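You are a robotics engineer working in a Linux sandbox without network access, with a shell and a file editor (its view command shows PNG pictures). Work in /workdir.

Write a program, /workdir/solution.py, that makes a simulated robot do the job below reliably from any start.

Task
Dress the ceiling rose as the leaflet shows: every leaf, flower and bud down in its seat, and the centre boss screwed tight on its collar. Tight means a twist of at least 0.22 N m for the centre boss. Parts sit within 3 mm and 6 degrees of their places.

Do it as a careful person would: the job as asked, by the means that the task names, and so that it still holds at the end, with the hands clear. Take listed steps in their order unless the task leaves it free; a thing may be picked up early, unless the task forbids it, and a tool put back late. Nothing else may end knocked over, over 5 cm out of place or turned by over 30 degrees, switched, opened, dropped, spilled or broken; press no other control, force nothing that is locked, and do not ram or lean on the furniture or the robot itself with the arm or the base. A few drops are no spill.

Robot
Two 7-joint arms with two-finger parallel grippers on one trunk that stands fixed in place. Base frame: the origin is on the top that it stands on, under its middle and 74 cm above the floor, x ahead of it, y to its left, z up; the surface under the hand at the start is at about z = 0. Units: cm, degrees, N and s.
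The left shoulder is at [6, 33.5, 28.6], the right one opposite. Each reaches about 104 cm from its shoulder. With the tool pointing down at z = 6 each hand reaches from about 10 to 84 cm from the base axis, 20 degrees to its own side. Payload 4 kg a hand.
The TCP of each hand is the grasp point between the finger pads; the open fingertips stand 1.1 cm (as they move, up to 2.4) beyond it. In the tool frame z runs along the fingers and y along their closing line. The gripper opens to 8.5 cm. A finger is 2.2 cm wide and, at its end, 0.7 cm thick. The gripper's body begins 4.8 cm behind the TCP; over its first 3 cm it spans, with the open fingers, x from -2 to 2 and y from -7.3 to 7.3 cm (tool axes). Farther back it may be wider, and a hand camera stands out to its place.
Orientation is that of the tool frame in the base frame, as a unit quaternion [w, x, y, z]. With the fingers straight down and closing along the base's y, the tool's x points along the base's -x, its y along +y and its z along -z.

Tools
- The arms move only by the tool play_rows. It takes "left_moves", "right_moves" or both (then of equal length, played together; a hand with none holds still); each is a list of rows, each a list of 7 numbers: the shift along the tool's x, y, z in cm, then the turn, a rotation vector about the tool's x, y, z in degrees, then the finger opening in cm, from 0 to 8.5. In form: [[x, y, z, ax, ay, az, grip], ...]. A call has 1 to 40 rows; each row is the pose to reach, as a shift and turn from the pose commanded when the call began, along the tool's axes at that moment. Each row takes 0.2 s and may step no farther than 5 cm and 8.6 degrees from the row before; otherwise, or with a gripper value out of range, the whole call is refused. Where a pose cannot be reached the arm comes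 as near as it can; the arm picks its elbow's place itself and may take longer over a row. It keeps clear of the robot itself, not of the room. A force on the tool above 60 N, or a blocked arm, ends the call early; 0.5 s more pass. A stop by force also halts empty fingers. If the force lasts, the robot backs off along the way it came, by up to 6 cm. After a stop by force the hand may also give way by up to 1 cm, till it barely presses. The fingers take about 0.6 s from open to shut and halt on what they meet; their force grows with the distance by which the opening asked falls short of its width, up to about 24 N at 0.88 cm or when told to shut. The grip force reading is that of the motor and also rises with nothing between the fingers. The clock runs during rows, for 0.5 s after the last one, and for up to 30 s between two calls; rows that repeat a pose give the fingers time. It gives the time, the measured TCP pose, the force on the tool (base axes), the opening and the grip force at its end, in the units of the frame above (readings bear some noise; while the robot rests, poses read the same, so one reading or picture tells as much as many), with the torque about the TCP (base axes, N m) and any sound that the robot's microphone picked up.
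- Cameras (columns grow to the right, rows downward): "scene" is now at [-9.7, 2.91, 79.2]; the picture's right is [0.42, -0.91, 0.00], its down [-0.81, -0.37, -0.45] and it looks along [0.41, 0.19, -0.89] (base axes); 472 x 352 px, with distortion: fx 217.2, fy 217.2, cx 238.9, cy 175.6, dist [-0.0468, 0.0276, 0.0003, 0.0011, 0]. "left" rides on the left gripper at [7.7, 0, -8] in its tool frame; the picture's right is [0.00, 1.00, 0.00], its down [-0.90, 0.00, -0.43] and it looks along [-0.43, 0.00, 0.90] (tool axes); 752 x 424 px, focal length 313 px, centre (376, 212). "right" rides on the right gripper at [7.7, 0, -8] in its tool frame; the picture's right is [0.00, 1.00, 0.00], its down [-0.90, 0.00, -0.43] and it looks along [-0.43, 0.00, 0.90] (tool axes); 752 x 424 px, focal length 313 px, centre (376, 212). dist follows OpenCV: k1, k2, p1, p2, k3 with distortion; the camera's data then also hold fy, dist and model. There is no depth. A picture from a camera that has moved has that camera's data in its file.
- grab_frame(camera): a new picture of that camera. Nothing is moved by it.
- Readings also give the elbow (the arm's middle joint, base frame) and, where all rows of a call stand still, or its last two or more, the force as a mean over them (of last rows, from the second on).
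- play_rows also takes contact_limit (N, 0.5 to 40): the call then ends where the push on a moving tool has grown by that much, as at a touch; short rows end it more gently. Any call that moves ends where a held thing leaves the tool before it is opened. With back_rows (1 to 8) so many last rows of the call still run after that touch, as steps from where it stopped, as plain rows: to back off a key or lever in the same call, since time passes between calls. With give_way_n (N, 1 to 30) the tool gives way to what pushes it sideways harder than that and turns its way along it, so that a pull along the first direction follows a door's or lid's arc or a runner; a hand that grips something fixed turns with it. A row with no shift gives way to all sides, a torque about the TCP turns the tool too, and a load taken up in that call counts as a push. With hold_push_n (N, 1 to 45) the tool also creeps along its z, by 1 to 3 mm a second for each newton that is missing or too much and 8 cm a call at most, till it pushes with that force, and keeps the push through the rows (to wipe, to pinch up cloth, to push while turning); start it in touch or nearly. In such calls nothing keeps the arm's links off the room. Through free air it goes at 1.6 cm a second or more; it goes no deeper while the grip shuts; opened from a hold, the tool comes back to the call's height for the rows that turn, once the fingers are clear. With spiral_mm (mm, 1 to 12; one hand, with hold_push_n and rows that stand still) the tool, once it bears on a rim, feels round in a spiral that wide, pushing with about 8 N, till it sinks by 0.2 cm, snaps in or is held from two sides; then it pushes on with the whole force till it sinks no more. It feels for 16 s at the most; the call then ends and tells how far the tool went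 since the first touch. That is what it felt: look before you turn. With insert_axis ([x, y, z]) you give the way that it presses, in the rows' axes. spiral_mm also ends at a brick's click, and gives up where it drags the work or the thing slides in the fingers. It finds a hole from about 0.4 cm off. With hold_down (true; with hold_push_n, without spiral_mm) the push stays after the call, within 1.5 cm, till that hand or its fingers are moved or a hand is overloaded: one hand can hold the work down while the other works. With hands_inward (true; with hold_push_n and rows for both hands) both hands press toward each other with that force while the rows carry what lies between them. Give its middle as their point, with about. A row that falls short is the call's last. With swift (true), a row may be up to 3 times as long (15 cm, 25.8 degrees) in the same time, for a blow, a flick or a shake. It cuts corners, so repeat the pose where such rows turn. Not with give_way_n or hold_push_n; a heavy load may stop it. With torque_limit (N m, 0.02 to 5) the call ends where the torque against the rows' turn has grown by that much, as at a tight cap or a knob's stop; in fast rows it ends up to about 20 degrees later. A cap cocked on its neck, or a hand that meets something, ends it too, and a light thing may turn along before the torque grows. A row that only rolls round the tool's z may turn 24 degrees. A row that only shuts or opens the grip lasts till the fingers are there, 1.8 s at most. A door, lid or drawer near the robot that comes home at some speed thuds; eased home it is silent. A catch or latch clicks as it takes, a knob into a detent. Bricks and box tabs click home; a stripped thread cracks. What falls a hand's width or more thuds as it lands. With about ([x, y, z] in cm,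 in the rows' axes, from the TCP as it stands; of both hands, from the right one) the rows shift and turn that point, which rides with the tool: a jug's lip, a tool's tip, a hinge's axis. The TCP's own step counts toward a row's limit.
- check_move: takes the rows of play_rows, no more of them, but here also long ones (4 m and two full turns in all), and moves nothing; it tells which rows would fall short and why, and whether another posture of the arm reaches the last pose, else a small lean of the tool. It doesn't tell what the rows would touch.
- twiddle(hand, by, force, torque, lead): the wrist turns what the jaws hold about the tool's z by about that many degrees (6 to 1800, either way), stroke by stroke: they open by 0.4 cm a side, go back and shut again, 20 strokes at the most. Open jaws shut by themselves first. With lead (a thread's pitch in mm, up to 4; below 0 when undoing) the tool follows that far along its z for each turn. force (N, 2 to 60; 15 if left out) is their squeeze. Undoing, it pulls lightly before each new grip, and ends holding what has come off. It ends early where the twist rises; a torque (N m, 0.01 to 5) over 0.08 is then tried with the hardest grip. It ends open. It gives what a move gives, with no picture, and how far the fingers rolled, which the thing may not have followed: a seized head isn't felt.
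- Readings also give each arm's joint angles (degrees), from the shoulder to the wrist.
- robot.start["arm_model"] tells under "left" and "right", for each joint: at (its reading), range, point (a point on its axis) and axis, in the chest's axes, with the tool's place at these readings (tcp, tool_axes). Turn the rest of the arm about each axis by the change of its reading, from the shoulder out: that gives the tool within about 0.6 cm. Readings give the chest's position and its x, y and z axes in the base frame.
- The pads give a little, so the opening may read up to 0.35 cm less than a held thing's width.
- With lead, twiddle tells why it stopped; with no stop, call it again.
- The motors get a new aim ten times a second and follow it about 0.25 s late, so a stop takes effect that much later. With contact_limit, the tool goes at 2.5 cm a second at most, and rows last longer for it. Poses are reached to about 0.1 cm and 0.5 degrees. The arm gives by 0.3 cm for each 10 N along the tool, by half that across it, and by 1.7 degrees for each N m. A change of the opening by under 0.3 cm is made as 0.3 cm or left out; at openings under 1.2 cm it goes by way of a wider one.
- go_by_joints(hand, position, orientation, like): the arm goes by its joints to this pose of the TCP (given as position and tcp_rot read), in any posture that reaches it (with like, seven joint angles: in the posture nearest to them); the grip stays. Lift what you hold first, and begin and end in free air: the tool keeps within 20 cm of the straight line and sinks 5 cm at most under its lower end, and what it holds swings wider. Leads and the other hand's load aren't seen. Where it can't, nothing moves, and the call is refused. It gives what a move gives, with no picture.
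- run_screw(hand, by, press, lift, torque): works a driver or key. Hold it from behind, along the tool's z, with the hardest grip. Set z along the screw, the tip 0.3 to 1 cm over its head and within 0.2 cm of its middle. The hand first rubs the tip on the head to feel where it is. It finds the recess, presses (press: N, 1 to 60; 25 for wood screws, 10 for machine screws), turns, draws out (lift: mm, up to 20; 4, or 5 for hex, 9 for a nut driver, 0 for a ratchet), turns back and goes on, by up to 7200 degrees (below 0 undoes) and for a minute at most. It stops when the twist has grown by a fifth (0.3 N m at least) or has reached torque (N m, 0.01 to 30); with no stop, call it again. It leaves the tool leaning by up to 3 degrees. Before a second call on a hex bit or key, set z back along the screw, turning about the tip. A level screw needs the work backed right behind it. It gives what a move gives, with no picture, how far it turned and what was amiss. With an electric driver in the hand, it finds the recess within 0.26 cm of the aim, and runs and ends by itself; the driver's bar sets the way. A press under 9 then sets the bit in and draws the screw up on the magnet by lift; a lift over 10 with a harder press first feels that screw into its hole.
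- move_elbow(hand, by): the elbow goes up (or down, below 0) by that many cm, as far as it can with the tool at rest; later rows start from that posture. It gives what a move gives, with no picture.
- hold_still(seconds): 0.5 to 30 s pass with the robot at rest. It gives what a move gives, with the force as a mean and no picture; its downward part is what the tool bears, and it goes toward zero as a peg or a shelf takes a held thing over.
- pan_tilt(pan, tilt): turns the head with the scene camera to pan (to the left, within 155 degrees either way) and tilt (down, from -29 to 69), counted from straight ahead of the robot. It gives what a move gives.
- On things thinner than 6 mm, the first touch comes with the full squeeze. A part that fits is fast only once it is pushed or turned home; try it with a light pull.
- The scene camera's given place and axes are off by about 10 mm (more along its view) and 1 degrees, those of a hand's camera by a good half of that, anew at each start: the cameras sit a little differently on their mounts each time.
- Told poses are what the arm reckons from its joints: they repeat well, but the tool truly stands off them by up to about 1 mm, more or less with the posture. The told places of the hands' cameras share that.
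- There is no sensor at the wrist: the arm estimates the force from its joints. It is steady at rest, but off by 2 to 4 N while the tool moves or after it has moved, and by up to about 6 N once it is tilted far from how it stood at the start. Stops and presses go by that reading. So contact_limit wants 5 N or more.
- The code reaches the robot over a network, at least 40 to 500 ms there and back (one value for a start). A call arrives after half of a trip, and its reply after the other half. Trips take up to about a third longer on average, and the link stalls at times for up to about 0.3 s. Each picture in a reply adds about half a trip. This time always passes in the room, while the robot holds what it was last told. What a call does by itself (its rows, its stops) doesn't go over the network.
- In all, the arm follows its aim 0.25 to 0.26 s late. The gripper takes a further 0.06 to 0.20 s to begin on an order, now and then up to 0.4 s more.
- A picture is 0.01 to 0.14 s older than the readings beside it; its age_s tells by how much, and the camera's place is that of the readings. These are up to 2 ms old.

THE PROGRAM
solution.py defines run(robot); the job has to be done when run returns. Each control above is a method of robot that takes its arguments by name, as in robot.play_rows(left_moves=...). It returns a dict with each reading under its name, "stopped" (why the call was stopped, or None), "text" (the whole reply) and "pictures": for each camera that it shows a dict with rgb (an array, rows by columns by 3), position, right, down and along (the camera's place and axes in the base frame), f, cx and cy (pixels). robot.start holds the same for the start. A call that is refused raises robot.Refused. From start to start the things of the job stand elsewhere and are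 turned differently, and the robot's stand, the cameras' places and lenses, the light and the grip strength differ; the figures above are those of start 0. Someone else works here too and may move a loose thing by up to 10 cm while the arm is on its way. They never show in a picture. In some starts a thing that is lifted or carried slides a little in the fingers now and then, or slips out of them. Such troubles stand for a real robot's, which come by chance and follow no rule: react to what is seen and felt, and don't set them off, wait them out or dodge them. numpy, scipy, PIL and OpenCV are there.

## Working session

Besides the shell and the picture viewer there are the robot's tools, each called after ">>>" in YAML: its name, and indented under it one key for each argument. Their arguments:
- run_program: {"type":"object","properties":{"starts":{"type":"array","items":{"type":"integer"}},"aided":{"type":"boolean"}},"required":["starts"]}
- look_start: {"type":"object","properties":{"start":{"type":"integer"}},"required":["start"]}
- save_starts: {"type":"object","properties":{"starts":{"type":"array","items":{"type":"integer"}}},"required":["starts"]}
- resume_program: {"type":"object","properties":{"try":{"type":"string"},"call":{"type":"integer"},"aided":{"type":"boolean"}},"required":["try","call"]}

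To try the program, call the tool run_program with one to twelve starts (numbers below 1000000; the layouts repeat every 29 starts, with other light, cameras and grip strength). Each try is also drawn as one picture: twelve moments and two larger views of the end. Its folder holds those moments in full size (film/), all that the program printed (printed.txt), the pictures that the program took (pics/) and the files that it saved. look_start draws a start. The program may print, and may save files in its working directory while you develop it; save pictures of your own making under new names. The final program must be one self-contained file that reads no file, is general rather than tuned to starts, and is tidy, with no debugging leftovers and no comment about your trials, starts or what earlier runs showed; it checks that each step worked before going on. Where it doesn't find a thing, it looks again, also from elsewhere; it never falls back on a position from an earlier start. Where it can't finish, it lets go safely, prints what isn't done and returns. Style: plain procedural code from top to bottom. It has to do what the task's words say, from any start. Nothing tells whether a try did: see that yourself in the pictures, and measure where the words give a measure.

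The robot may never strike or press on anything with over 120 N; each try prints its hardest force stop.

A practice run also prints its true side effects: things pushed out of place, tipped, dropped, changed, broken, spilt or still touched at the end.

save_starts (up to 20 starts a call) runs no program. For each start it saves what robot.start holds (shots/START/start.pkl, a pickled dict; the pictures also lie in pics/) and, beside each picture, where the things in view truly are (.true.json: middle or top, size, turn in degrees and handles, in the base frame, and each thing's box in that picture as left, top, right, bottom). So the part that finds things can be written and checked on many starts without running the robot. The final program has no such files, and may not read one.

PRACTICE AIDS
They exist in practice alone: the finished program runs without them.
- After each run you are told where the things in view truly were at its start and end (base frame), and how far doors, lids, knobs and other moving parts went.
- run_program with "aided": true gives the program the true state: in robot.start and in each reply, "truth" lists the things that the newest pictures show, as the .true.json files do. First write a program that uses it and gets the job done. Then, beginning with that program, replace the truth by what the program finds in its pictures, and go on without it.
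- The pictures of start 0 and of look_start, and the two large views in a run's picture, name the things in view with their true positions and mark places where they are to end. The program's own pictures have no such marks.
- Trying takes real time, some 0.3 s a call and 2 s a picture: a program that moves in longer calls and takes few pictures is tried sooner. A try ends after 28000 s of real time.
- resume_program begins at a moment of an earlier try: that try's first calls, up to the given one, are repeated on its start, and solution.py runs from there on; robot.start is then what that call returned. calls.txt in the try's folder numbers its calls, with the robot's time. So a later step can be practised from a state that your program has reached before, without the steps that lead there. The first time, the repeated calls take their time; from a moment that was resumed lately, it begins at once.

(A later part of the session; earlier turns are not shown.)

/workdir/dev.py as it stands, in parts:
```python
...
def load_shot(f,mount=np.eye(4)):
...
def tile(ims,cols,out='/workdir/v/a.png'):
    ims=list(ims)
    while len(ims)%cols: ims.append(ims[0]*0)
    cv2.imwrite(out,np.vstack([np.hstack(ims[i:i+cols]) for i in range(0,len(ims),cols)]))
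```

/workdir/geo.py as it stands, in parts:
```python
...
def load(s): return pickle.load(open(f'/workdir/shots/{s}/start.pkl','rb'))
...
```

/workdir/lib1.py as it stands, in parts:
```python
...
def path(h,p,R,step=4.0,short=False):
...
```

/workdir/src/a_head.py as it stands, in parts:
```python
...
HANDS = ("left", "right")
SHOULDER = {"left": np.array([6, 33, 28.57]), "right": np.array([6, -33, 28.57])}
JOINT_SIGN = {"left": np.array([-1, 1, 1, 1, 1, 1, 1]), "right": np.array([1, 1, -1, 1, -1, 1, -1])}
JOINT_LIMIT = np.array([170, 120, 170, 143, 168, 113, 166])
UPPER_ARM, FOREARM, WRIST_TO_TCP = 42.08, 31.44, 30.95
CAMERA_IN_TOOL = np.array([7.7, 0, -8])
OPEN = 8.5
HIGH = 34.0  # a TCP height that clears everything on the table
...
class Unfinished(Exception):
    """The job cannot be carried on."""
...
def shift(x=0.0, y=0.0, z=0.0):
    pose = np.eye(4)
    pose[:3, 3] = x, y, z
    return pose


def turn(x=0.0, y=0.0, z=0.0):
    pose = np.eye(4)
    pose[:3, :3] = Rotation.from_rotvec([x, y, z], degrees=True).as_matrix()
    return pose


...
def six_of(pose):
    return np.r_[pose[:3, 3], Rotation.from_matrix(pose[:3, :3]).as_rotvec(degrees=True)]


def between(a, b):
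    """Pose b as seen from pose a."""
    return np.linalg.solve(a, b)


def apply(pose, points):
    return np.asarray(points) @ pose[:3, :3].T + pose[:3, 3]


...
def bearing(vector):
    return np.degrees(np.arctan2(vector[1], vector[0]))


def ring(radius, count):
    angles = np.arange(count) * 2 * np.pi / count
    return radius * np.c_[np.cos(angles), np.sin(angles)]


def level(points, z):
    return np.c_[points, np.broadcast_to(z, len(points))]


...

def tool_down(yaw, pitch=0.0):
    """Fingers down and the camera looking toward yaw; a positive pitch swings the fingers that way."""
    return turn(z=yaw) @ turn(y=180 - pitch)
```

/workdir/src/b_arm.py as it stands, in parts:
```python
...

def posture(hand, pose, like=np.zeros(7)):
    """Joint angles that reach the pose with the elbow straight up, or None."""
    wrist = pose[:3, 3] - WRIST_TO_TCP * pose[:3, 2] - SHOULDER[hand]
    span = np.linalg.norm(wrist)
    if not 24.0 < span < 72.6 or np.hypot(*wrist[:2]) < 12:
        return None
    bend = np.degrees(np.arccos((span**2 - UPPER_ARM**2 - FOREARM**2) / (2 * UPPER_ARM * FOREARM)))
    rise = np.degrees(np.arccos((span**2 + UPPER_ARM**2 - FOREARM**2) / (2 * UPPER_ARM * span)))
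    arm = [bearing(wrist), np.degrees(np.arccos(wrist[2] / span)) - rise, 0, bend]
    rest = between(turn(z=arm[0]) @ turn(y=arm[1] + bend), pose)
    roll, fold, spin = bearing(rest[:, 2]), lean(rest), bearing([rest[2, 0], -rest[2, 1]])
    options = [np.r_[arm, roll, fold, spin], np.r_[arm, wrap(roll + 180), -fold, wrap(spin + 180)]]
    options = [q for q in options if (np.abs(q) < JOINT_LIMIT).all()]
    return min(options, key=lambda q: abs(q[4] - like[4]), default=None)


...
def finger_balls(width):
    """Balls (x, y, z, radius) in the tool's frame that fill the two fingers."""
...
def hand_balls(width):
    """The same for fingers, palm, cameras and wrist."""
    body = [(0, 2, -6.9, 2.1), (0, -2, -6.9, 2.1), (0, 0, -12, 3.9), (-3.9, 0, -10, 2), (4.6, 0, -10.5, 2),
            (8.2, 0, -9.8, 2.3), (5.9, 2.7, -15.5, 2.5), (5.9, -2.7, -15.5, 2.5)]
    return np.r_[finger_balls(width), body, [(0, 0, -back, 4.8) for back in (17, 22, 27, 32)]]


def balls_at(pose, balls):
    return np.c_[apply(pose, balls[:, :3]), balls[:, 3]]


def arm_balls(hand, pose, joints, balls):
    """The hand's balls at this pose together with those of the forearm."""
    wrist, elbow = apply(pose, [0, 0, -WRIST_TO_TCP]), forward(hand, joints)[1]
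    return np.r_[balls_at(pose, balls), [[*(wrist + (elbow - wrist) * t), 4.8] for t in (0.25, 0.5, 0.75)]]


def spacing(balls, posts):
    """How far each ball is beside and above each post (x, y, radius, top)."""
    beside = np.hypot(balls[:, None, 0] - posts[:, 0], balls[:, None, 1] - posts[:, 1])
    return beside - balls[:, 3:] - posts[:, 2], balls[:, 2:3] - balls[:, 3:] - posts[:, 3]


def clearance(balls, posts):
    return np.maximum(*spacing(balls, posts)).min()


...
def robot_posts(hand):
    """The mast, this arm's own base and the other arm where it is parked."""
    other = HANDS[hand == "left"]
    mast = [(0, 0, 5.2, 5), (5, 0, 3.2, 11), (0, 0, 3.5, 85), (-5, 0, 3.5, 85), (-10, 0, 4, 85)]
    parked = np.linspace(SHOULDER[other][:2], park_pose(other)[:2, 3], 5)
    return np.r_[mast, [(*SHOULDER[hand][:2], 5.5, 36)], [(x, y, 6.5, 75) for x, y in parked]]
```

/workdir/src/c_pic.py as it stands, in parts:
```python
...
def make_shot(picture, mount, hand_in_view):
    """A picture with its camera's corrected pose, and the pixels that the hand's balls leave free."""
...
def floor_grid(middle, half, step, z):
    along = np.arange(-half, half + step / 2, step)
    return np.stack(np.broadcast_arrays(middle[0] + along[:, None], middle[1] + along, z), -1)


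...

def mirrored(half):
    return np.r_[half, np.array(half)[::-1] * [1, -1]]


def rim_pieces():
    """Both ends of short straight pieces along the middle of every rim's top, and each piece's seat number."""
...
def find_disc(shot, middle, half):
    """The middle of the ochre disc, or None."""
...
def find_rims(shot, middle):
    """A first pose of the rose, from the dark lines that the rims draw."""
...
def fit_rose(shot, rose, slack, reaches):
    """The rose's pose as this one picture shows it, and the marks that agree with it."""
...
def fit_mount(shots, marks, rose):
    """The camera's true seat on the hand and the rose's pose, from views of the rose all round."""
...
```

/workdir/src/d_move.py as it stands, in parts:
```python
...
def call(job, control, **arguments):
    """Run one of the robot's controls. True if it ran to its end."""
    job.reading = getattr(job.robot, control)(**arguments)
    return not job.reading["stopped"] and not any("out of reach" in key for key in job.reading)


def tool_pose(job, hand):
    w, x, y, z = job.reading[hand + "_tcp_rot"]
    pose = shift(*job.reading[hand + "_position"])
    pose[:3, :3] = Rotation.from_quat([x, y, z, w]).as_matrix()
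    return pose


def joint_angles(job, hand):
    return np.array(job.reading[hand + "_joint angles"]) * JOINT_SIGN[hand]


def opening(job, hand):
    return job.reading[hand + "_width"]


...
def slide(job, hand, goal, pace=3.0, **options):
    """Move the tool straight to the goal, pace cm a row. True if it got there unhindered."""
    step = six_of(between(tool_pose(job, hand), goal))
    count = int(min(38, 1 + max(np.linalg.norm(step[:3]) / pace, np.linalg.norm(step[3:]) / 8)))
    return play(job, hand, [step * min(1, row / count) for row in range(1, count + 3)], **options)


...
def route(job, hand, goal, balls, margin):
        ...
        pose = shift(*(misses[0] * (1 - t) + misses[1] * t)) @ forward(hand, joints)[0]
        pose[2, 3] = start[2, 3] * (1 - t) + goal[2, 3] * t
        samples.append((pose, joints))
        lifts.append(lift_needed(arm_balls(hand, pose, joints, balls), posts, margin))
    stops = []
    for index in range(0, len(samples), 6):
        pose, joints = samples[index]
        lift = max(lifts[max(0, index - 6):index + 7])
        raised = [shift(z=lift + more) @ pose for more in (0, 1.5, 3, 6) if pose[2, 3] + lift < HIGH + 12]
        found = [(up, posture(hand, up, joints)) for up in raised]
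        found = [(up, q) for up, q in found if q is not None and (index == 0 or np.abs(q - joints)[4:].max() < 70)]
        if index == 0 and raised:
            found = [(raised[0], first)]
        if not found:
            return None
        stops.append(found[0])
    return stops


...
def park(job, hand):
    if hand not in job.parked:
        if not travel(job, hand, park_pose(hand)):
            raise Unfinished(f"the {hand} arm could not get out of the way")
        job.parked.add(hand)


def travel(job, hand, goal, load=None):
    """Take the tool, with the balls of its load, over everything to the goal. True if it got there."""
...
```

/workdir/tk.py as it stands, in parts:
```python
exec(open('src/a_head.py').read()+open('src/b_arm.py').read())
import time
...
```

View /workdir/v/a.png

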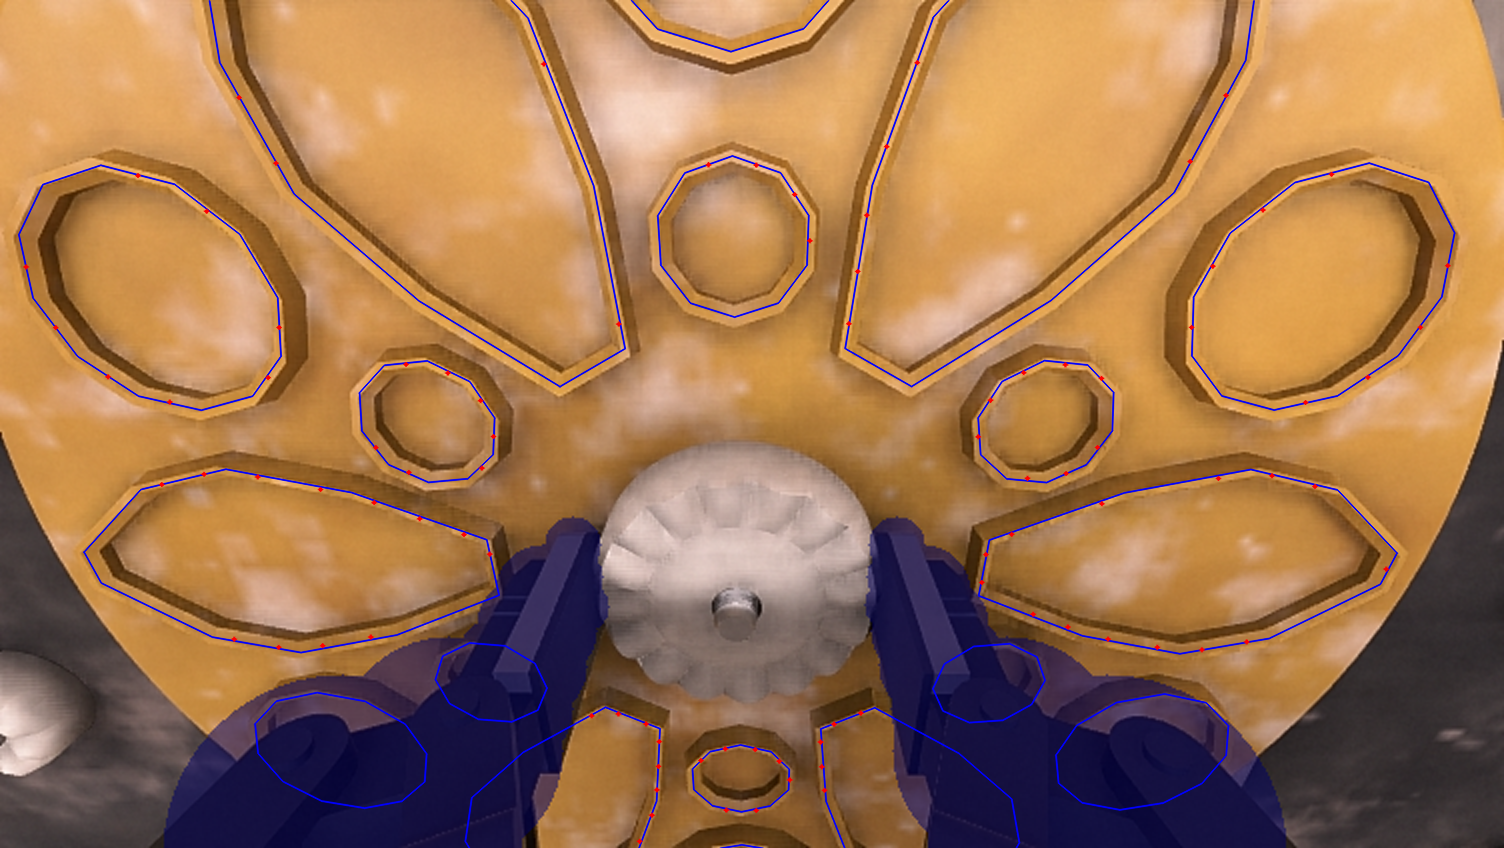

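```bash
cd /workdir; python3 - <<'E'
s=open('src/a_head.py').read()
a=s.index('RIM = {'); b=s.index('def tool_down')
s=s[:a]+s[b:]
s=s.replace('''def level(''','''def mirrored(half):
    return np.r_[half, np.array(half)[::-1] * [1, -1]]


def level(''')
s+='''

RIM = {"bud": ring(1.235, 10), "flower": ring(2.02, 12),
       "leaf": mirrored([(-4.06, 0.69), (-1.69, 1.77), (0.53, 2.28), (2.3, 1.84), (4.04, 0.39)])}
'''
s=s.replace("CAMERA_IN_TOOL = np.array([7.7, 0, -8])\n","")
open('src/a_head.py','w').write(s)
s=open('src/c_pic.py').read()
s=s.replace('''def mirrored(half):
    return np.r_[half, np.array(half)[::-1] * [1, -1]]


''','')
open('src/c_pic.py','w').write(s)
s=open('src/b_arm.py').read()
s=s.replace('''def posture(hand, pose, like=np.zeros(7)):
    """Joint angles that reach the pose with the elbow straight up, or None."""
    wrist = pose[:3, 3] - WRIST_TO_TCP * pose[:3, 2] - SHOULDER[hand]
    span = np.linalg.norm(wrist)
    if not 24.0 < span < 72.6 or np.hypot(*wrist[:2]) < 12:
        return None
''','''def wrist_from_shoulder(hand, pose):
    return pose[:3, 3] - WRIST_TO_TCP * pose[:3, 2] - SHOULDER[hand]


def in_reach(hand, pose):
    wrist = wrist_from_shoulder(hand, pose)
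    return 25.3 < np.linalg.norm(wrist) < 72.6 and np.hypot(*wrist[:2]) > 12


def posture(hand, pose, like=np.zeros(7)):
    """Joint angles that reach the pose with the elbow straight up, or None."""
    if not in_reach(hand, pose):
        return None
    wrist = wrist_from_shoulder(hand, pose)
    span = np.linalg.norm(wrist)
''')
open('src/b_arm.py','w').write(s)
s=open('src/a_head.py').read().replace("[170, 120, 170, 143, 168, 113, 166]","[170, 120, 170, 145, 168, 113, 166]"); open('src/a_head.py','w').write(s)
s=open('src/d_move.py').read()
a=s.index("        raised = [shift(z=lift + more)"); b=s.index("    return stops\n")
s=s[:a]+'''        raised = [shift(z=lift + more) @ pose for more in (0, 1.5, 3, 6)]
        raised = [up for up in raised if index == 0 or in_reach(hand, up)]
        if not raised or raised[0][2, 3] > HIGH + 12:
            return None
        exact = posture(hand, raised[0], joints)
        stops.append((raised[0], exact if exact is not None and np.abs(exact - joints)[[2, 4, 6]].max() < 15 else joints))
'''+s[b:]
open('src/d_move.py','w').write(s)
E
cat > src/e_world.py <<'E'


# ---------------------------------------------------------------- looking round

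def obstacles(job, hand, without=None):
    return np.r_[robot_posts(hand), job.fixtures]


def grab(job, hand):
    picture = job.robot.grab_frame(camera=hand)["pictures"][hand]
    return make_shot(picture, job.mount[hand], balls_at(tool_pose(job, hand), finger_balls(opening(job, hand))))


def use(job, hand):
    park(job, HANDS[hand == "left"])


def locate_rose(job):
    """The rose's middle, roughly, from the head's camera."""
    for pan, tilt in ((0, 62), (35, 60), (-35, 60), (0, 45), (70, 55), (-70, 55)):
        call(job, "pan_tilt", pan=pan, tilt=tilt)
        shot = make_shot(job.robot.grab_frame(camera="scene")["pictures"]["scene"], np.eye(4), [])
        middle = find_disc(shot, (35, 0), 55)
        if middle is not None:
            call(job, "pan_tilt", pan=0, tilt=62)
            return middle
    raise Unfinished("the rose was not found")


def calibrate(job, hand, middle):
    """Find the rose exactly and learn how this hand's camera sits, by circling over the rose."""
    use(job, hand)
    outward = bearing(middle - SHOULDER[hand][:2])
    shots, marks = [], []
    for spin, side, z in ((0, 0, HIGH), (0, 0, 18), (70, 0, 14), (150, 0, 14), (75, 4, 10), (0, 0, 14),
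                          (-70, 0, 14), (-150, 0, 14), (-75, 4, 10)):
        goal = shift(*middle, z) @ tool_down(outward + 180 + spin) @ shift(-side)
        if not travel(job, hand, goal):
            continue
        shot = grab(job, hand)
        disc = find_disc(shot, middle, 8)
        if disc is None:
            continue
        if not shots:
            middle = disc
        rose, seen = fit_rose(shot, find_rims(shot, disc), (1, 1, 1.5, 2, 2, 3), (1.0, 0.5, 0.25, 0.1, 0.1))
        shots.append(shot)
        marks.append(seen)
    job.mount[hand], job.rose[hand], miss = fit_mount(shots, marks, shift(*rose[:2, 3]) @ turn(z=bearing(rose[:, 0])))
    print(hand, six_of(job.mount[hand]), six_of(job.rose[hand]), miss, [len(m[0]) for m in marks])
    slide(job, hand, shift(z=HIGH - z) @ tool_pose(job, hand))


def survey(job, hand, targets):
    """Pictures from high up until each target on the table has been seen twice, as far as it can be."""
    use(job, hand)
    posts, middle = obstacles(job, hand), job.rose[hand][:2, 3]
    tall = posts[posts[:, 3] > 8]
    views = []
    for x, y, yaw in job.random.uniform((-30, -48, -180), (12, 48, 180), (400, 3)):
        pose = shift(middle[0] + x, middle[1] + y, HIGH) @ tool_down(yaw, -8)
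        joints = posture(hand, pose)
        if joints is not None and clearance(arm_balls(hand, pose, joints, hand_balls(OPEN)), posts) > 4:
            views.append((pose, joints, sees(job, pose, targets, tall)))
    wanted, shots = np.full(len(targets), 1.0), []
    while views:
        now = joint_angles(job, hand)
        gains = [wanted[seen].sum() * (1 - np.abs(joints - now).max() / 600) for _, joints, seen in views]
        if max(gains) < 0.01 * len(targets):
            break
        pose, _, seen = views.pop(int(np.argmax(gains)))
        if travel(job, hand, pose):
            shots.append(grab(job, hand))
            wanted[seen] = np.where(wanted[seen] == 1, 0.25, 0)
    return shots


def sees(job, tool, targets, tall):
    """Which targets the camera shows well, beyond the fingers and the tall things, from this pose of the tool."""
    camera = tool @ job.camera
    local, sight = apply(np.linalg.inv(camera), targets), camera[:3, 3] - targets
    seen = (np.abs(local[:, 0]) < 1.05 * local[:, 2]) & (np.abs(local[:, 1] + 0.22 * local[:, 2]) < 0.36 * local[:, 2])
    seen &= np.hypot(sight[:, 0], sight[:, 1]) < 0.9 * sight[:, 2]
    for share in (0.1, 0.25, 0.4, 0.55, 0.7):
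        seen[seen] = np.maximum(*spacing(level(targets + share * sight, 1)[seen], tall)).min(1, initial=1) > 0
    return seen


def table_targets(job, hand):
    """Spots on this hand's side of the table where parts may lie."""
    spots = floor_grid((0, 0), 57, 3, 0).reshape(-1, 3)
    spots = spots[(spots[:, 0] > -36) & (spots[:, 0] < 31)] + job.rose[hand][:3, 3]
    return spots[spots[:, 1] * np.sign(SHOULDER[hand][1]) > -6]


def begin(robot):
    start = robot.start
    job = SimpleNamespace(robot=robot, reading=start, grip=dict.fromkeys(HANDS, OPEN), parked=set(), rose={},
                          mount=dict.fromkeys(HANDS, np.eye(4)), fixtures=np.zeros((0, 4)), parts=[],
                          random=np.random.default_rng(0))
    job.camera = between(tool_pose(job, "left"), make_shot(start["pictures"]["left"], np.eye(4), []).told)
    return job
E
cat > hooks.py <<'E'


import pickle as _pk
np.set_printoptions(precision=2, suppress=True, linewidth=220)
class _Spy:
    def __init__(s, r): s.r = r; s.start = r.start; s.Refused = r.Refused; s.last = r.start; s.n = 0; s.calls = 0; s.truth = None; s.tag=''
    def __getattr__(s, name):
        def f(**k):
            s.calls += 1
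            try: r = getattr(s.r, name)(**k)
            except s.Refused as e:
                print('   REFUSED', s.calls, name, str(e)[:150]); raise
            if 'truth' in r: s.truth = r['truth']
            if name == 'grab_frame':
                c = k['camera']; p = dict(r['pictures'][c]); p['rgb'] = cv2.imencode('.png', np.ascontiguousarray(p['rgb']))[1].tobytes()
                _pk.dump({'pic': p, 'hand': c, 'truth': r.get('truth'), 'call': s.calls, 'mount': _J[0].mount.get(c) if _J else None, 'rose': _J[0].rose.get(c) if _J else None,
                          'last': {a: b for a, b in s.last.items() if a not in ('pictures', 'truth', 'text', 'arm_model')}}, open(f'p{s.n:03d}.pkl', 'wb')); s.n += 1
            elif 'left_position' in r:
                s.last = r
                odd = {a: b for a, b in r.items() if not a.startswith(('left_', 'right_', 'chest', 'head', 't', 'pictures', 'stopped')) and 'allow' not in a}
                if (r['stopped'] and 'as much as was asked' not in r['stopped']) or odd: print('   NOTE', s.calls, name, r['stopped'], odd)
            return r
        return f
_J = []
_begin = begin
def begin(robot):
    _J.append(_begin(robot)); return _J[-1]
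_run = run
def run(robot):
    _J.clear(); _run(_Spy(robot))
E
cat > collect.py <<'E'
def run(robot):
    job = begin(robot)
    for hand in HANDS:
        pose = tool_pose(job, hand)
        slide(job, hand, shift(z=HIGH + 3 - pose[2, 3]) @ pose)
    for hand in HANDS: park(job, hand)
    middle = locate_rose(job)
    for hand in HANDS:
        calibrate(job, hand, middle)
        n=robot.n; shots = survey(job, hand, table_targets(job, hand)); print('survey',hand,n,robot.n,job.reading['t'],robot.calls)
E
cat src/[a-z]_*.py collect.py hooks.py > solution.py; df -h /workdir | tail -1
```

```text
/dev/vda        252G  2.0G   80G   3% /
```

>>> run_program:
  starts: [15,19]
  aided: true

```text
start 15: the program ran to its end; ended at 389 s after 227 calls; force stops 0; side effects: none; picture: runs/012_start15/film.png
truly, at the start (base frame, cm): plaster leaf middle [15.0, 36.6, 1.0], turned -101.0 degrees; plaster flower middle [26.9, -9.0, 1.0], turned 17.0 degrees; plaster bud middle [35.4, -4.2, 1.3], turned -86.0 degrees; plaster leaf middle [-5.4, 20.9, 1.0], turned 85.0 degrees; plaster flower middle [24.4, -19.8, 1.0], turned 77.0 degrees; plaster bud middle [-1.9, 11.0, 1.3], turned 126.0 degrees; plaster leaf middle [29.3, 42.0, 1.0], turned -131.0 degrees; plaster flower middle [18.8, -15.6, 1.0], turned -174.0 degrees; plaster bud middle [44.2, -16.6, 1.3], turned -147.0 degrees; plaster flower middle [36.5, 1.2, 1.0], turned 110.0 degrees; plaster bud middle [6.9, -7.5, 1.3], turned -71.0 degrees; plaster leaf middle [0.9, 64.8, 1.0], turned 84.0 degrees; plaster flower middle [0.3, -18.9, 1.0], turned -180.0 degrees; plaster leaf middle [-6.7, 39.7, 1.0], turned -32.0 degrees; plaster flower middle [17.1, -3.4, 1.0], turned 89.0 degrees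; plaster bud middle [27.7, -4.2, 1.3], turned 19.0 degrees
truly, at the end (base frame, cm): plaster leaf middle [15.0, 36.6, 1.0], turned -101.0 degrees; plaster flower middle [26.9, -9.0, 1.0], turned 17.0 degrees; plaster bud middle [35.4, -4.2, 1.3], turned -86.0 degrees; plaster leaf middle [-5.4, 20.9, 1.0], turned 85.0 degrees; plaster flower middle [24.4, -19.8, 1.0], turned 77.0 degrees; plaster bud middle [-1.9, 11.0, 1.3], turned 126.0 degrees; plaster leaf middle [29.3, 42.0, 1.0], turned -131.0 degrees; plaster flower middle [18.8, -15.6, 1.0], turned -174.0 degrees; plaster bud middle [44.2, -16.6, 1.3], turned -147.0 degrees; plaster flower middle [36.5, 1.2, 1.0], turned 110.0 degrees; plaster bud middle [6.9, -7.5, 1.3], turned -71.0 degrees; plaster leaf middle [0.9, 64.8, 1.0], turned 84.0 degrees; plaster flower middle [0.3, -18.9, 1.0], turned -180.0 degrees; plaster bud middle [-9.0, -8.0, 1.3], turned -155.0 degrees; plaster leaf middle [-6.7, 39.7, 1.0], turned -32.0 degrees; plaster flower middle [17.1, -3.4, 1.0], turned 89.0 degrees
left [-0.4   0.54 -0.37  0.32  0.75 -0.35] [18.97 15.06  0.    0.    0.    0.31] 0.35461183240330185 [207, 207, 190, 198, 151, 199, 203, 201, 162]
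survey left 10 19 238.3 139
right [-0.48 -0.41  1.04  0.18 -0.3   0.37] [19.02 14.91  0.    0.    0.   -0.24] 0.38280797125086763 [204, 208, 189, 198, 124, 186, 186, 188, 129]
survey right 28 35 388.5 227

start 19: the program ran to its end; ended at 268 s after 163 calls; force stops 0; side effects: none; picture: runs/012_start19/film.png
truly, at the start (base frame, cm): plaster leaf middle [31.3, 26.1, 1.0], turned 125.0 degrees; plaster flower middle [14.8, -25.4, 1.0], turned 144.0 degrees; plaster bud middle [48.1, -37.9, 1.3], turned -63.0 degrees; plaster leaf middle [25.6, 8.9, 1.0], turned -152.0 degrees; plaster flower middle [51.0, -51.4, 1.0], turned -1.0 degrees; plaster leaf middle [35.9, 6.3, 1.0], turned 24.0 degrees; plaster flower middle [28.4, -67.1, 1.0], turned -15.0 degrees; plaster bud middle [35.7, -40.8, 1.3], turned 141.0 degrees; plaster leaf middle [5.3, -16.5, 1.0], turned -104.0 degrees; plaster flower middle [30.4, -45.2, 1.0], turned -96.0 degrees; plaster bud middle [37.4, -55.3, 1.3], turned -118.0 degrees; plaster leaf middle [37.7, 17.1, 1.0], turned 163.0 degrees; plaster flower middle [54.3, -59.9, 1.0], turned 70.0 degrees; plaster bud middle [35.2, -51.3, 1.3], turned -119.0 degrees; plaster leaf middle [53.8, 17.3, 1.0], turned -111.0 degrees; plaster bud middle [30.4, -37.8, 1.3], turned -172.0 degrees
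truly, at the end (base frame, cm): plaster leaf middle [31.3, 26.1, 1.0], turned 125.0 degrees; plaster flower middle [14.8, -25.4, 1.0], turned 144.0 degrees; plaster bud middle [48.1, -37.9, 1.3], turned -63.0 degrees; plaster leaf middle [25.6, 8.9, 1.0], turned -152.0 degrees; plaster flower middle [51.0, -51.4, 1.0], turned -1.0 degrees; plaster leaf middle [35.9, 6.3, 1.0], turned 24.0 degrees; plaster bud middle [35.7, -40.8, 1.3], turned 141.0 degrees; plaster leaf middle [5.3, -16.5, 1.0], turned -104.0 degrees; plaster flower middle [30.4, -45.2, 1.0], turned -96.0 degrees; plaster leaf middle [37.7, 17.1, 1.0], turned 163.0 degrees; plaster flower middle [54.3, -59.9, 1.0], turned 70.0 degrees; plaster bud middle [35.2, -51.3, 1.3], turned -119.0 degrees; plaster leaf middle [53.8, 17.3, 1.0], turned -111.0 degrees; plaster flower middle [19.7, -45.9, 1.0], turned 124.0 degrees; plaster bud middle [30.4, -37.8, 1.3], turned -172.0 degrees; fluted collar middle [47.7, 7.1, 0.7], turned -156.0 degrees
left [-0.36 -0.53 -1.   -0.05  0.42 -0.27] [ 34.02 -20.07   0.     0.     0.     0.26] 0.38079300117458736 [228, 225, 217, 221, 173, 220, 223, 225, 172]
survey left 10 16 124.1 74
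right [ 0.12  0.13 -0.42 -0.1   0.03 -0.24] [ 33.95 -19.93   0.     0.     0.     0.02] 0.35653992708099513 [238, 245, 231, 228, 180, 234, 227, 230, 183]
survey right 25 33 267.3 163
```

```bash
cd /workdir; cat >> dev.py <<'E'
def load_run(R,idx=None):
    F=sorted(glob.glob(R+'/p[0-9][0-9][0-9].pkl'))
    M={};Ro={}
    for f in F[:60]:
        d=pickle.load(open(f,'rb'))
        if d.get('rose') is not None: M[d['hand']]=d['mount']; Ro[d['hand']]=d['rose']
    out=[]
    for i,f in enumerate(F):
        if idx is not None and i not in idx: continue
        d=pickle.load(open(f,'rb')); s=load_shot(f,M.get(d['hand'],np.eye(4))); s.rose=Ro.get(d['hand']); s.cal=d.get('rose') is None; s.i=i; s.call=d['call']; out.append(s)
    return out
def label(im,t): cv2.putText(im,str(t),(5,20),0,0.6,(0,255,0),2); return im
def plain(s,k=0.6): return label(cv2.resize(np.ascontiguousarray(s.rgb[::-1,::-1,::-1]),(int(752*k),int(424*k)),interpolation=cv2.INTER_AREA),os.path.basename(s.name)[:-4])
E
cat > sh.py <<'E'
from dev import *
R=glob.glob('runs/'+sys.argv[1]+'*')[0]; idx=eval('list(np.r_['+sys.argv[2]+'])'); k=float(sys.argv[3]) if len(sys.argv)>3 else 0.6
tile([plain(s,k) for s in load_run(R,idx)],int(1850/752/k))
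E
python3 sh.py 012_start15 10:19,28:35
```

```text
(no output)
```

View /workdir/v/a.png

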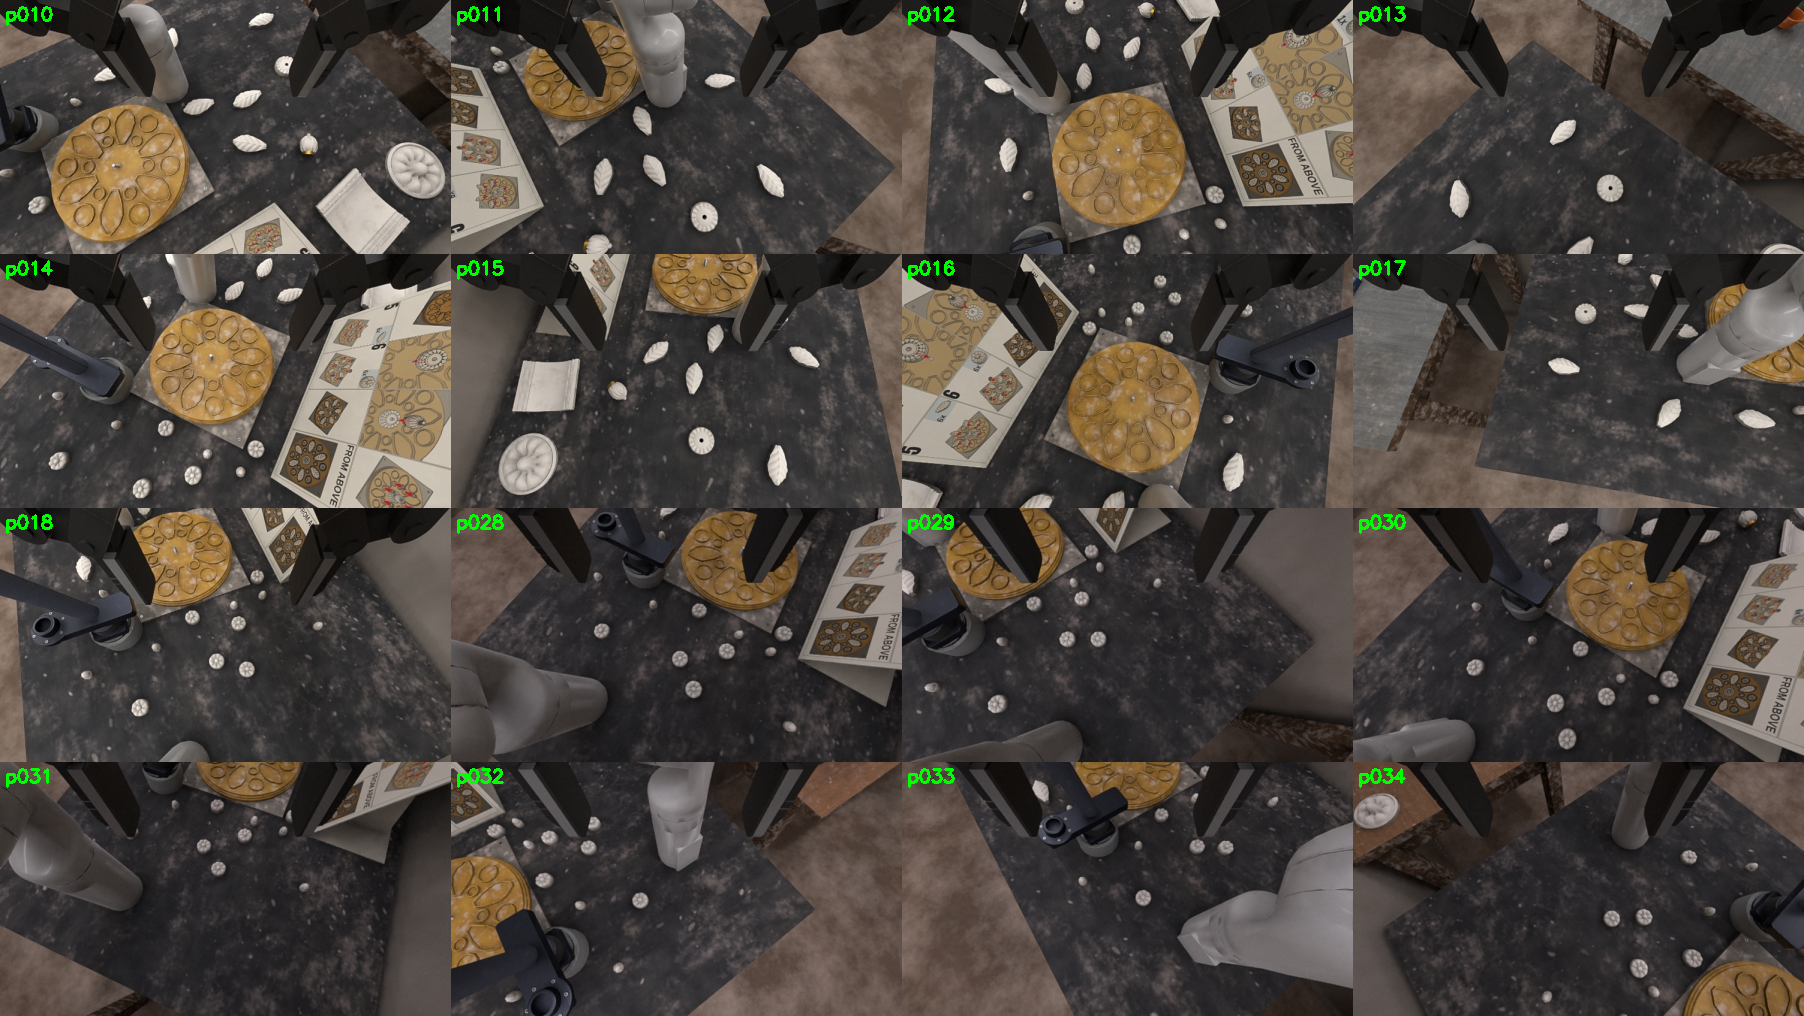

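>>> run_program:
  starts: [0,7,12,20,23,26]
  aided: true

```text
start 0: the program ran to its end; ended at 280 s after 176 calls; force stops 0; side effects: none; picture: runs/013_start0/film.png
truly, at the start (base frame, cm): plaster leaf middle [15.3, 74.7, 1.0], turned -109.0 degrees; plaster flower middle [10.1, -7.2, 1.0], turned -94.0 degrees; plaster bud middle [11.3, 23.7, 1.3], turned -71.0 degrees; plaster leaf middle [49.8, 60.9, 1.0], turned 27.0 degrees; plaster flower middle [21.5, -11.4, 1.0], turned -136.0 degrees; plaster bud middle [42.6, -0.3, 1.3], turned 156.0 degrees; plaster flower middle [39.0, 7.9, 1.0], turned 13.0 degrees; plaster bud middle [5.6, 6.6, 1.3], turned -16.0 degrees; plaster leaf middle [22.0, 44.5, 1.0], turned 20.0 degrees; plaster flower middle [21.9, 0.1, 1.0], turned 145.0 degrees; plaster bud middle [3.9, -15.3, 1.3], turned -123.0 degrees; plaster leaf middle [0.4, 45.4, 1.0], turned -89.0 degrees; plaster flower middle [10.1, 12.7, 1.0], turned -86.0 degrees; plaster bud middle [25.6, -5.1, 1.3], turned 178.0 degrees; plaster flower middle [36.5, 1.1, 1.0], turned 145.0 degrees; plaster bud middle [19.9, -16.5, 1.3], turned 69.0 degrees
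truly, at the end (base frame, cm): plaster leaf middle [15.3, 74.7, 1.0], turned -109.0 degrees; plaster flower middle [10.1, -7.2, 1.0], turned -94.0 degrees; plaster bud middle [11.3, 23.7, 1.3], turned -71.0 degrees; plaster leaf middle [49.8, 60.9, 1.0], turned 27.0 degrees; plaster flower middle [21.5, -11.4, 1.0], turned -136.0 degrees; plaster bud middle [42.6, -0.3, 1.3], turned 156.0 degrees; plaster leaf middle [25.6, 64.9, 1.0], turned 114.0 degrees; plaster flower middle [39.0, 7.9, 1.0], turned 13.0 degrees; plaster bud middle [5.6, 6.6, 1.3], turned -16.0 degrees; plaster leaf middle [22.0, 44.5, 1.0], turned 20.0 degrees; plaster flower middle [21.9, 0.1, 1.0], turned 145.0 degrees; plaster bud middle [3.9, -15.3, 1.3], turned -123.0 degrees; plaster leaf middle [0.4, 45.4, 1.0], turned -89.0 degrees; plaster flower middle [10.1, 12.7, 1.0], turned -86.0 degrees; plaster bud middle [25.6, -5.1, 1.3], turned 178.0 degrees; plaster leaf middle [11.0, 55.7, 1.0], turned 159.0 degrees
left [-0.28  0.38 -0.89 -0.09 -0.55  0.04] [28.96 24.95  0.    0.    0.   -0.08] 0.3561729041541457 [188, 192, 186, 195, 137, 186, 194, 202, 150]
survey left 10 19 169.1 110
right [-0.35  0.31 -0.06  0.23  0.05  0.09] [29.19 24.9   0.    0.    0.   -0.05] 0.3753115147642058 [227, 225, 212, 217, 152, 208, 213, 215, 166]
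survey right 28 34 279.5 176

start 7: the program ran to its end; ended at 241 s after 164 calls; force stops 0; side effects: none; picture: runs/013_start7/film.png
truly, at the start (base frame, cm): plaster leaf middle [5.2, 15.0, 1.0], turned -130.0 degrees; plaster flower middle [31.2, -33.2, 1.0], turned 25.0 degrees; plaster bud middle [24.1, -38.0, 1.3], turned -42.0 degrees; plaster leaf middle [23.9, 12.0, 1.0], turned -131.0 degrees; plaster flower middle [39.0, -39.5, 1.0], turned -165.0 degrees; plaster bud middle [53.5, -23.4, 1.3], turned -166.0 degrees; plaster leaf middle [26.2, 34.9, 1.0], turned -38.0 degrees; plaster flower middle [40.5, -52.9, 1.0], turned -141.0 degrees; plaster bud middle [36.0, -45.6, 1.3], turned 4.0 degrees; plaster leaf middle [38.4, 35.5, 1.0], turned -166.0 degrees; plaster flower middle [17.6, -30.3, 1.0], turned -4.0 degrees; plaster bud middle [51.0, -41.7, 1.3], turned 116.0 degrees; plaster leaf middle [49.8, 16.1, 1.0], turned -60.0 degrees; plaster bud middle [37.7, -29.6, 1.3], turned 116.0 degrees; plaster leaf middle [40.1, 14.0, 1.0], turned 95.0 degrees; plaster flower middle [51.5, -33.8, 1.0], turned -88.0 degrees
truly, at the end (base frame, cm): plaster leaf middle [5.2, 15.0, 1.0], turned -130.0 degrees; plaster flower middle [31.2, -33.2, 1.0], turned 25.0 degrees; plaster bud middle [24.1, -38.0, 1.3], turned -42.0 degrees; plaster leaf middle [23.9, 12.0, 1.0], turned -131.0 degrees; plaster flower middle [39.0, -39.5, 1.0], turned -165.0 degrees; plaster bud middle [53.5, -23.4, 1.3], turned -166.0 degrees; plaster leaf middle [26.2, 34.9, 1.0], turned -38.0 degrees; plaster flower middle [40.5, -52.9, 1.0], turned -141.0 degrees; plaster bud middle [36.0, -45.6, 1.3], turned 4.0 degrees; plaster leaf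 middle [38.4, 35.5, 1.0], turned -166.0 degrees; plaster flower middle [17.6, -30.3, 1.0], turned -4.0 degrees; plaster bud middle [51.0, -41.7, 1.3], turned 116.0 degrees; plaster leaf middle [49.8, 16.1, 1.0], turned -60.0 degrees; plaster flower middle [14.2, -38.3, 1.0], turned -138.0 degrees; plaster bud middle [37.7, -29.6, 1.3], turned 116.0 degrees; plaster leaf middle [40.1, 14.0, 1.0], turned 95.0 degrees
left [-0.19  0.06 -0.16 -0.06 -0.83  0.73] [33.95 -9.89  0.    0.    0.    0.11] 0.43272833939785726 [231, 225, 204, 218, 156, 214, 221, 215, 168]
survey left 10 15 121.1 81
right [-0.46 -0.62 -0.24 -0.03  0.21  0.25] [ 33.93 -10.03   0.     0.     0.     0.1 ] 0.38994134684601556 [230, 226, 218, 225, 161, 214, 217, 222, 168]
survey right 24 33 240.4 164

start 12: the program crashed; ended at 104 s after 55 calls; force stops 0; side effects: none; picture: runs/013_start12/film.png
truly, at the start (base frame, cm): plaster leaf middle [31.0, 67.1, 1.0], turned -51.0 degrees; plaster flower middle [-1.9, -11.0, 1.0], turned 31.0 degrees; plaster bud middle [16.6, -0.3, 1.3], turned 78.0 degrees; plaster leaf middle [-3.4, 41.7, 1.0], turned -140.0 degrees; plaster flower middle [9.1, -16.6, 1.0], turned 133.0 degrees; plaster bud middle [33.7, 0.0, 1.3], turned -30.0 degrees; plaster leaf middle [-3.7, 56.2, 1.0], turned -25.0 degrees; plaster flower middle [42.0, -12.5, 1.0], turned -156.0 degrees; plaster bud middle [5.9, 15.5, 1.3], turned -11.0 degrees; plaster leaf middle [23.5, 38.3, 1.0], turned 10.0 degrees; plaster flower middle [15.2, -29.9, 1.0], turned 154.0 degrees; plaster bud middle [23.2, 1.5, 1.3], turned -46.0 degrees; plaster leaf middle [34.1, 40.5, 1.0], turned 23.0 degrees; plaster flower middle [28.8, -7.9, 1.0], turned -72.0 degrees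; plaster bud middle [44.2, -6.7, 1.3], turned -77.0 degrees; plaster leaf middle [31.7, 54.1, 1.0], turned 26.0 degrees
truly, at the end (base frame, cm): plaster leaf middle [31.0, 67.1, 1.0], turned -51.0 degrees; plaster flower middle [-1.9, -11.0, 1.0], turned 31.0 degrees; plaster bud middle [16.6, -0.3, 1.3], turned 78.0 degrees; plaster leaf middle [-3.4, 41.7, 1.0], turned -140.0 degrees; plaster flower middle [9.1, -16.6, 1.0], turned 133.0 degrees; plaster bud middle [33.7, 0.0, 1.3], turned -30.0 degrees; plaster leaf middle [-3.7, 56.2, 1.0], turned -25.0 degrees; plaster flower middle [42.0, -12.5, 1.0], turned -156.0 degrees; plaster bud middle [5.9, 15.5, 1.3], turned -11.0 degrees; plaster leaf middle [23.5, 38.3, 1.0], turned 10.0 degrees; plaster flower middle [15.2, -29.9, 1.0], turned 154.0 degrees; plaster bud middle [23.2, 1.5, 1.3], turned -46.0 degrees; plaster leaf middle [34.1, 40.5, 1.0], turned 23.0 degrees; plaster flower middle [28.8, -7.9, 1.0], turned -72.0 degrees; plaster bud middle [44.2, -6.7, 1.3], turned -77.0 degrees; plaster leaf middle [31.7, 54.1, 1.0], turned 26.0 degrees
left [ 0.19 -0.34  0.12  0.51 -0.99  2.24] [24.01 19.99  0.    0.    0.   -2.46] 0.3777005435375427 [240, 227, 223, 233, 215, 219, 229]
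   NOTE 55 play_rows None {'left hand out of reach, approached as far as the arm can': 'row 8 (row 8: joint 6 at its end (1 is at the shoulder); short by 1.1 cm and 0.0 degrees)'}
survey left 8 8 103.6 55
Traceback (most recent call last):
  File "solution.py", line 641, in run
    _J.clear(); _run(_Spy(robot))
                ~~~~^^^^^^^^^^^^^
  File "solution.py", line 610, in run
    calibrate(job, hand, middle)
    ~~~~~~~~~^^^^^^^^^^^^^^^^^^^
  File "solution.py", line 531, in calibrate
    use(job, hand)
    ~~~^^^^^^^^^^^
  File "solution.py", line 514, in use
    park(job, HANDS[hand == "left"])
    ~~~~^^^^^^^^^^^^^^^^^^^^^^^^^^^^
  File "solution.py", line 486, in park
    raise Unfinished(f"the {hand} arm could not get out of the way")
<run_path>.Unfinished: the left arm could not get out of the way

start 20: the program ran to its end; ended at 273 s after 174 calls; force stops 0; side effects: none; picture: runs/013_start20/film.png
truly, at the start (base frame, cm): plaster leaf middle [6.2, 20.7, 1.0], turned 76.0 degrees; plaster flower middle [50.5, -44.4, 1.0], turned -153.0 degrees; plaster bud middle [48.0, -12.4, 1.3], turned -16.0 degrees; plaster leaf middle [15.3, 6.3, 1.0], turned -40.0 degrees; plaster bud middle [31.0, -44.8, 1.3], turned -169.0 degrees; plaster leaf middle [42.7, 32.7, 1.0], turned 162.0 degrees; plaster flower middle [26.5, -63.4, 1.0], turned 15.0 degrees; plaster bud middle [40.0, -40.3, 1.3], turned 23.0 degrees; plaster leaf middle [2.2, -13.4, 1.0], turned -70.0 degrees; plaster bud middle [34.5, -36.2, 1.3], turned -69.0 degrees; plaster leaf middle [31.4, 10.0, 1.0], turned -142.0 degrees; plaster flower middle [41.0, -55.6, 1.0], turned 149.0 degrees; plaster bud middle [23.1, -36.9, 1.3], turned 168.0 degrees;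 plaster leaf middle [22.6, 19.9, 1.0], turned 1.0 degrees; plaster flower middle [41.2, -47.8, 1.0], turned -13.0 degrees; fluted collar middle [43.6, 9.2, 0.7], turned 87.0 degrees
truly, at the end (base frame, cm): plaster leaf middle [6.2, 20.7, 1.0], turned 76.0 degrees; plaster flower middle [50.5, -44.4, 1.0], turned -153.0 degrees; plaster bud middle [48.0, -12.4, 1.3], turned -16.0 degrees; plaster leaf middle [15.3, 6.3, 1.0], turned -40.0 degrees; plaster flower middle [11.7, -61.6, 1.0], turned -11.0 degrees; plaster bud middle [31.0, -44.8, 1.3], turned -169.0 degrees; plaster leaf middle [42.7, 32.7, 1.0], turned 162.0 degrees; plaster flower middle [26.5, -63.4, 1.0], turned 15.0 degrees; plaster bud middle [40.0, -40.3, 1.3], turned 23.0 degrees; plaster leaf middle [2.2, -13.4, 1.0], turned -70.0 degrees; plaster flower middle [7.2, -52.2, 1.0], turned -27.0 degrees; plaster bud middle [34.5, -36.2, 1.3], turned -69.0 degrees; plaster leaf middle [31.4, 10.0, 1.0], turned -142.0 degrees; plaster flower middle [41.0, -55.6, 1.0], turned 149.0 degrees; plaster bud middle [23.1, -36.9, 1.3], turned 168.0 degrees; plaster leaf middle [22.6, 19.9, 1.0], turned 1.0 degrees
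left [ 0.32 -0.39 -0.64  0.24 -0.35 -0.37] [ 28.95 -15.02   0.     0.     0.     0.18] 0.4120577128588885 [237, 228, 213, 226, 162, 214, 219, 224, 171]
survey left 10 17 129.0 81
right [-0.01 -0.02  1.01  0.03  0.5  -0.53] [ 29.01 -15.12   0.     0.     0.     0.25] 0.4012764297898057 [228, 222, 211, 210, 145, 210, 209, 207, 148]
survey right 26 34 272.8 174

start 23: the program ran to its end; ended at 270 s after 157 calls; force stops 0; side effects: none; picture: runs/013_start23/film.png
truly, at the start (base frame, cm): plaster leaf middle [34.3, 30.6, 1.0], turned 153.0 degrees; plaster flower middle [60.7, -28.3, 1.0], turned 87.0 degrees; plaster bud middle [29.5, -27.6, 1.3], turned -87.0 degrees; plaster leaf middle [12.6, 10.0, 1.0], turned 6.0 degrees; plaster flower middle [46.0, -23.6, 1.0], turned 138.0 degrees; plaster bud middle [34.3, -46.3, 1.3], turned 68.0 degrees; plaster leaf middle [20.5, 44.2, 1.0], turned -156.0 degrees; plaster flower middle [33.6, -20.0, 1.0], turned -95.0 degrees; plaster bud middle [18.2, -37.2, 1.3], turned 34.0 degrees; plaster leaf middle [19.7, 34.5, 1.0], turned 122.0 degrees; plaster bud middle [50.9, -1.9, 1.3], turned 136.0 degrees; plaster leaf middle [32.5, 43.3, 1.0], turned -52.0 degrees; plaster flower middle [26.4, -34.1, 1.0], turned -62.0 degrees; plaster bud middle [23.8, -25.7, 1.3], turned -178.0 degrees; plaster leaf middle [21.2, 21.0, 1.0], turned -43.0 degrees; plaster flower middle [26.0, -19.8, 1.0], turned 73.0 degrees
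truly, at the end (base frame, cm): plaster leaf middle [34.3, 30.6, 1.0], turned 153.0 degrees; plaster flower middle [60.7, -28.3, 1.0], turned 87.0 degrees; plaster bud middle [29.5, -27.6, 1.3], turned -87.0 degrees; plaster leaf middle [12.6, 10.0, 1.0], turned 6.0 degrees; plaster flower middle [46.0, -23.6, 1.0], turned 138.0 degrees; plaster bud middle [34.3, -46.3, 1.3], turned 68.0 degrees; plaster leaf middle [20.5, 44.2, 1.0], turned -156.0 degrees; plaster flower middle [33.6, -20.0, 1.0], turned -95.0 degrees; plaster bud middle [18.2, -37.2, 1.3], turned 34.0 degrees; plaster leaf middle [19.7, 34.5, 1.0], turned 122.0 degrees; plaster flower middle [15.2, -44.6, 1.0], turned 115.0 degrees; plaster bud middle [50.9, -1.9, 1.3], turned 136.0 degrees; plaster leaf middle [32.5, 43.3, 1.0], turned -52.0 degrees; plaster flower middle [26.4, -34.1, 1.0], turned -62.0 degrees; plaster bud middle [23.8, -25.7, 1.3], turned -178.0 degrees; plaster leaf middle [21.2, 21.0, 1.0], turned -43.0 degrees
left [ 0.17  0.1  -0.51  0.16 -0.15  0.73] [34.    0.04  0.    0.    0.    0.24] 0.32574741751642466 [195, 226, 211, 213, 166, 215, 214, 220, 169]
survey left 10 16 140.0 81
right [ 0.07 -0.12 -0.02 -0.    0.3  -0.05] [34.1  -0.02  0.    0.    0.    0.32] 0.3521192801041588 [237, 235, 222, 223, 167, 223, 219, 222, 169]
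survey right 25 32 269.6 157

start 26: the program ran to its end; ended at 228 s after 152 calls; force stops 0; side effects: none; picture: runs/013_start26/film.png
truly, at the start (base frame, cm): plaster leaf middle [27.8, 29.9, 1.0], turned -12.0 degrees; plaster flower middle [19.9, -20.1, 1.0], turned 15.0 degrees; plaster bud middle [37.8, -14.5, 1.3], turned -80.0 degrees; plaster leaf middle [15.4, 39.2, 1.0], turned -163.0 degrees; plaster flower middle [39.7, -22.8, 1.0], turned 153.0 degrees; plaster leaf middle [15.0, 23.0, 1.0], turned -95.0 degrees; plaster flower middle [11.5, -21.3, 1.0], turned 72.0 degrees; plaster bud middle [36.7, -36.6, 1.3], turned -31.0 degrees; plaster leaf middle [35.4, 40.5, 1.0], turned -36.0 degrees; plaster flower middle [22.1, -28.1, 1.0], turned 98.0 degrees; plaster bud middle [52.2, -26.2, 1.3], turned -135.0 degrees; plaster leaf middle [38.2, 27.8, 1.0], turned -143.0 degrees; plaster flower middle [43.6, -30.8, 1.0], turned -27.0 degrees; plaster bud middle [51.5, -13.9, 1.3], turned 168.0 degrees; plaster leaf middle [44.7, 54.9, 1.0], turned -9.0 degrees; plaster flower middle [50.7, -18.9, 1.0], turned 39.0 degrees
truly, at the end (base frame, cm): plaster leaf middle [27.8, 29.9, 1.0], turned -12.0 degrees; plaster flower middle [19.9, -20.1, 1.0], turned 15.0 degrees; plaster bud middle [37.8, -14.5, 1.3], turned -80.0 degrees; plaster leaf middle [15.4, 39.2, 1.0], turned -163.0 degrees; plaster flower middle [39.7, -22.8, 1.0], turned 153.0 degrees; plaster bud middle [10.2, -1.9, 1.3], turned -179.0 degrees; plaster leaf middle [15.0, 23.0, 1.0], turned -95.0 degrees; plaster flower middle [11.5, -21.3, 1.0], turned 72.0 degrees; plaster bud middle [36.7, -36.6, 1.3], turned -31.0 degrees; plaster leaf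 middle [35.4, 40.5, 1.0], turned -36.0 degrees; plaster flower middle [22.1, -28.1, 1.0], turned 98.0 degrees; plaster leaf middle [38.2, 27.8, 1.0], turned -143.0 degrees; plaster flower middle [43.6, -30.8, 1.0], turned -27.0 degrees; plaster bud middle [51.5, -13.9, 1.3], turned 168.0 degrees; plaster leaf middle [44.7, 54.9, 1.0], turned -9.0 degrees; plaster flower middle [50.7, -18.9, 1.0], turned 39.0 degrees
left [ 0.03 -0.    0.69  0.09  0.02  0.1 ] [33.98  4.95  0.    0.    0.   -0.48] 0.4054633464550828 [210, 211, 188, 195, 144, 197, 202, 206, 142]
survey left 10 17 122.1 79
right [-0.02  0.23 -0.24 -0.2  -0.23  0.07] [34.09  5.06  0.    0.    0.   -0.02] 0.3626934055044808 [191, 197, 199, 204, 143, 190, 191, 198, 141]
survey right 26 33 228.3 152
```

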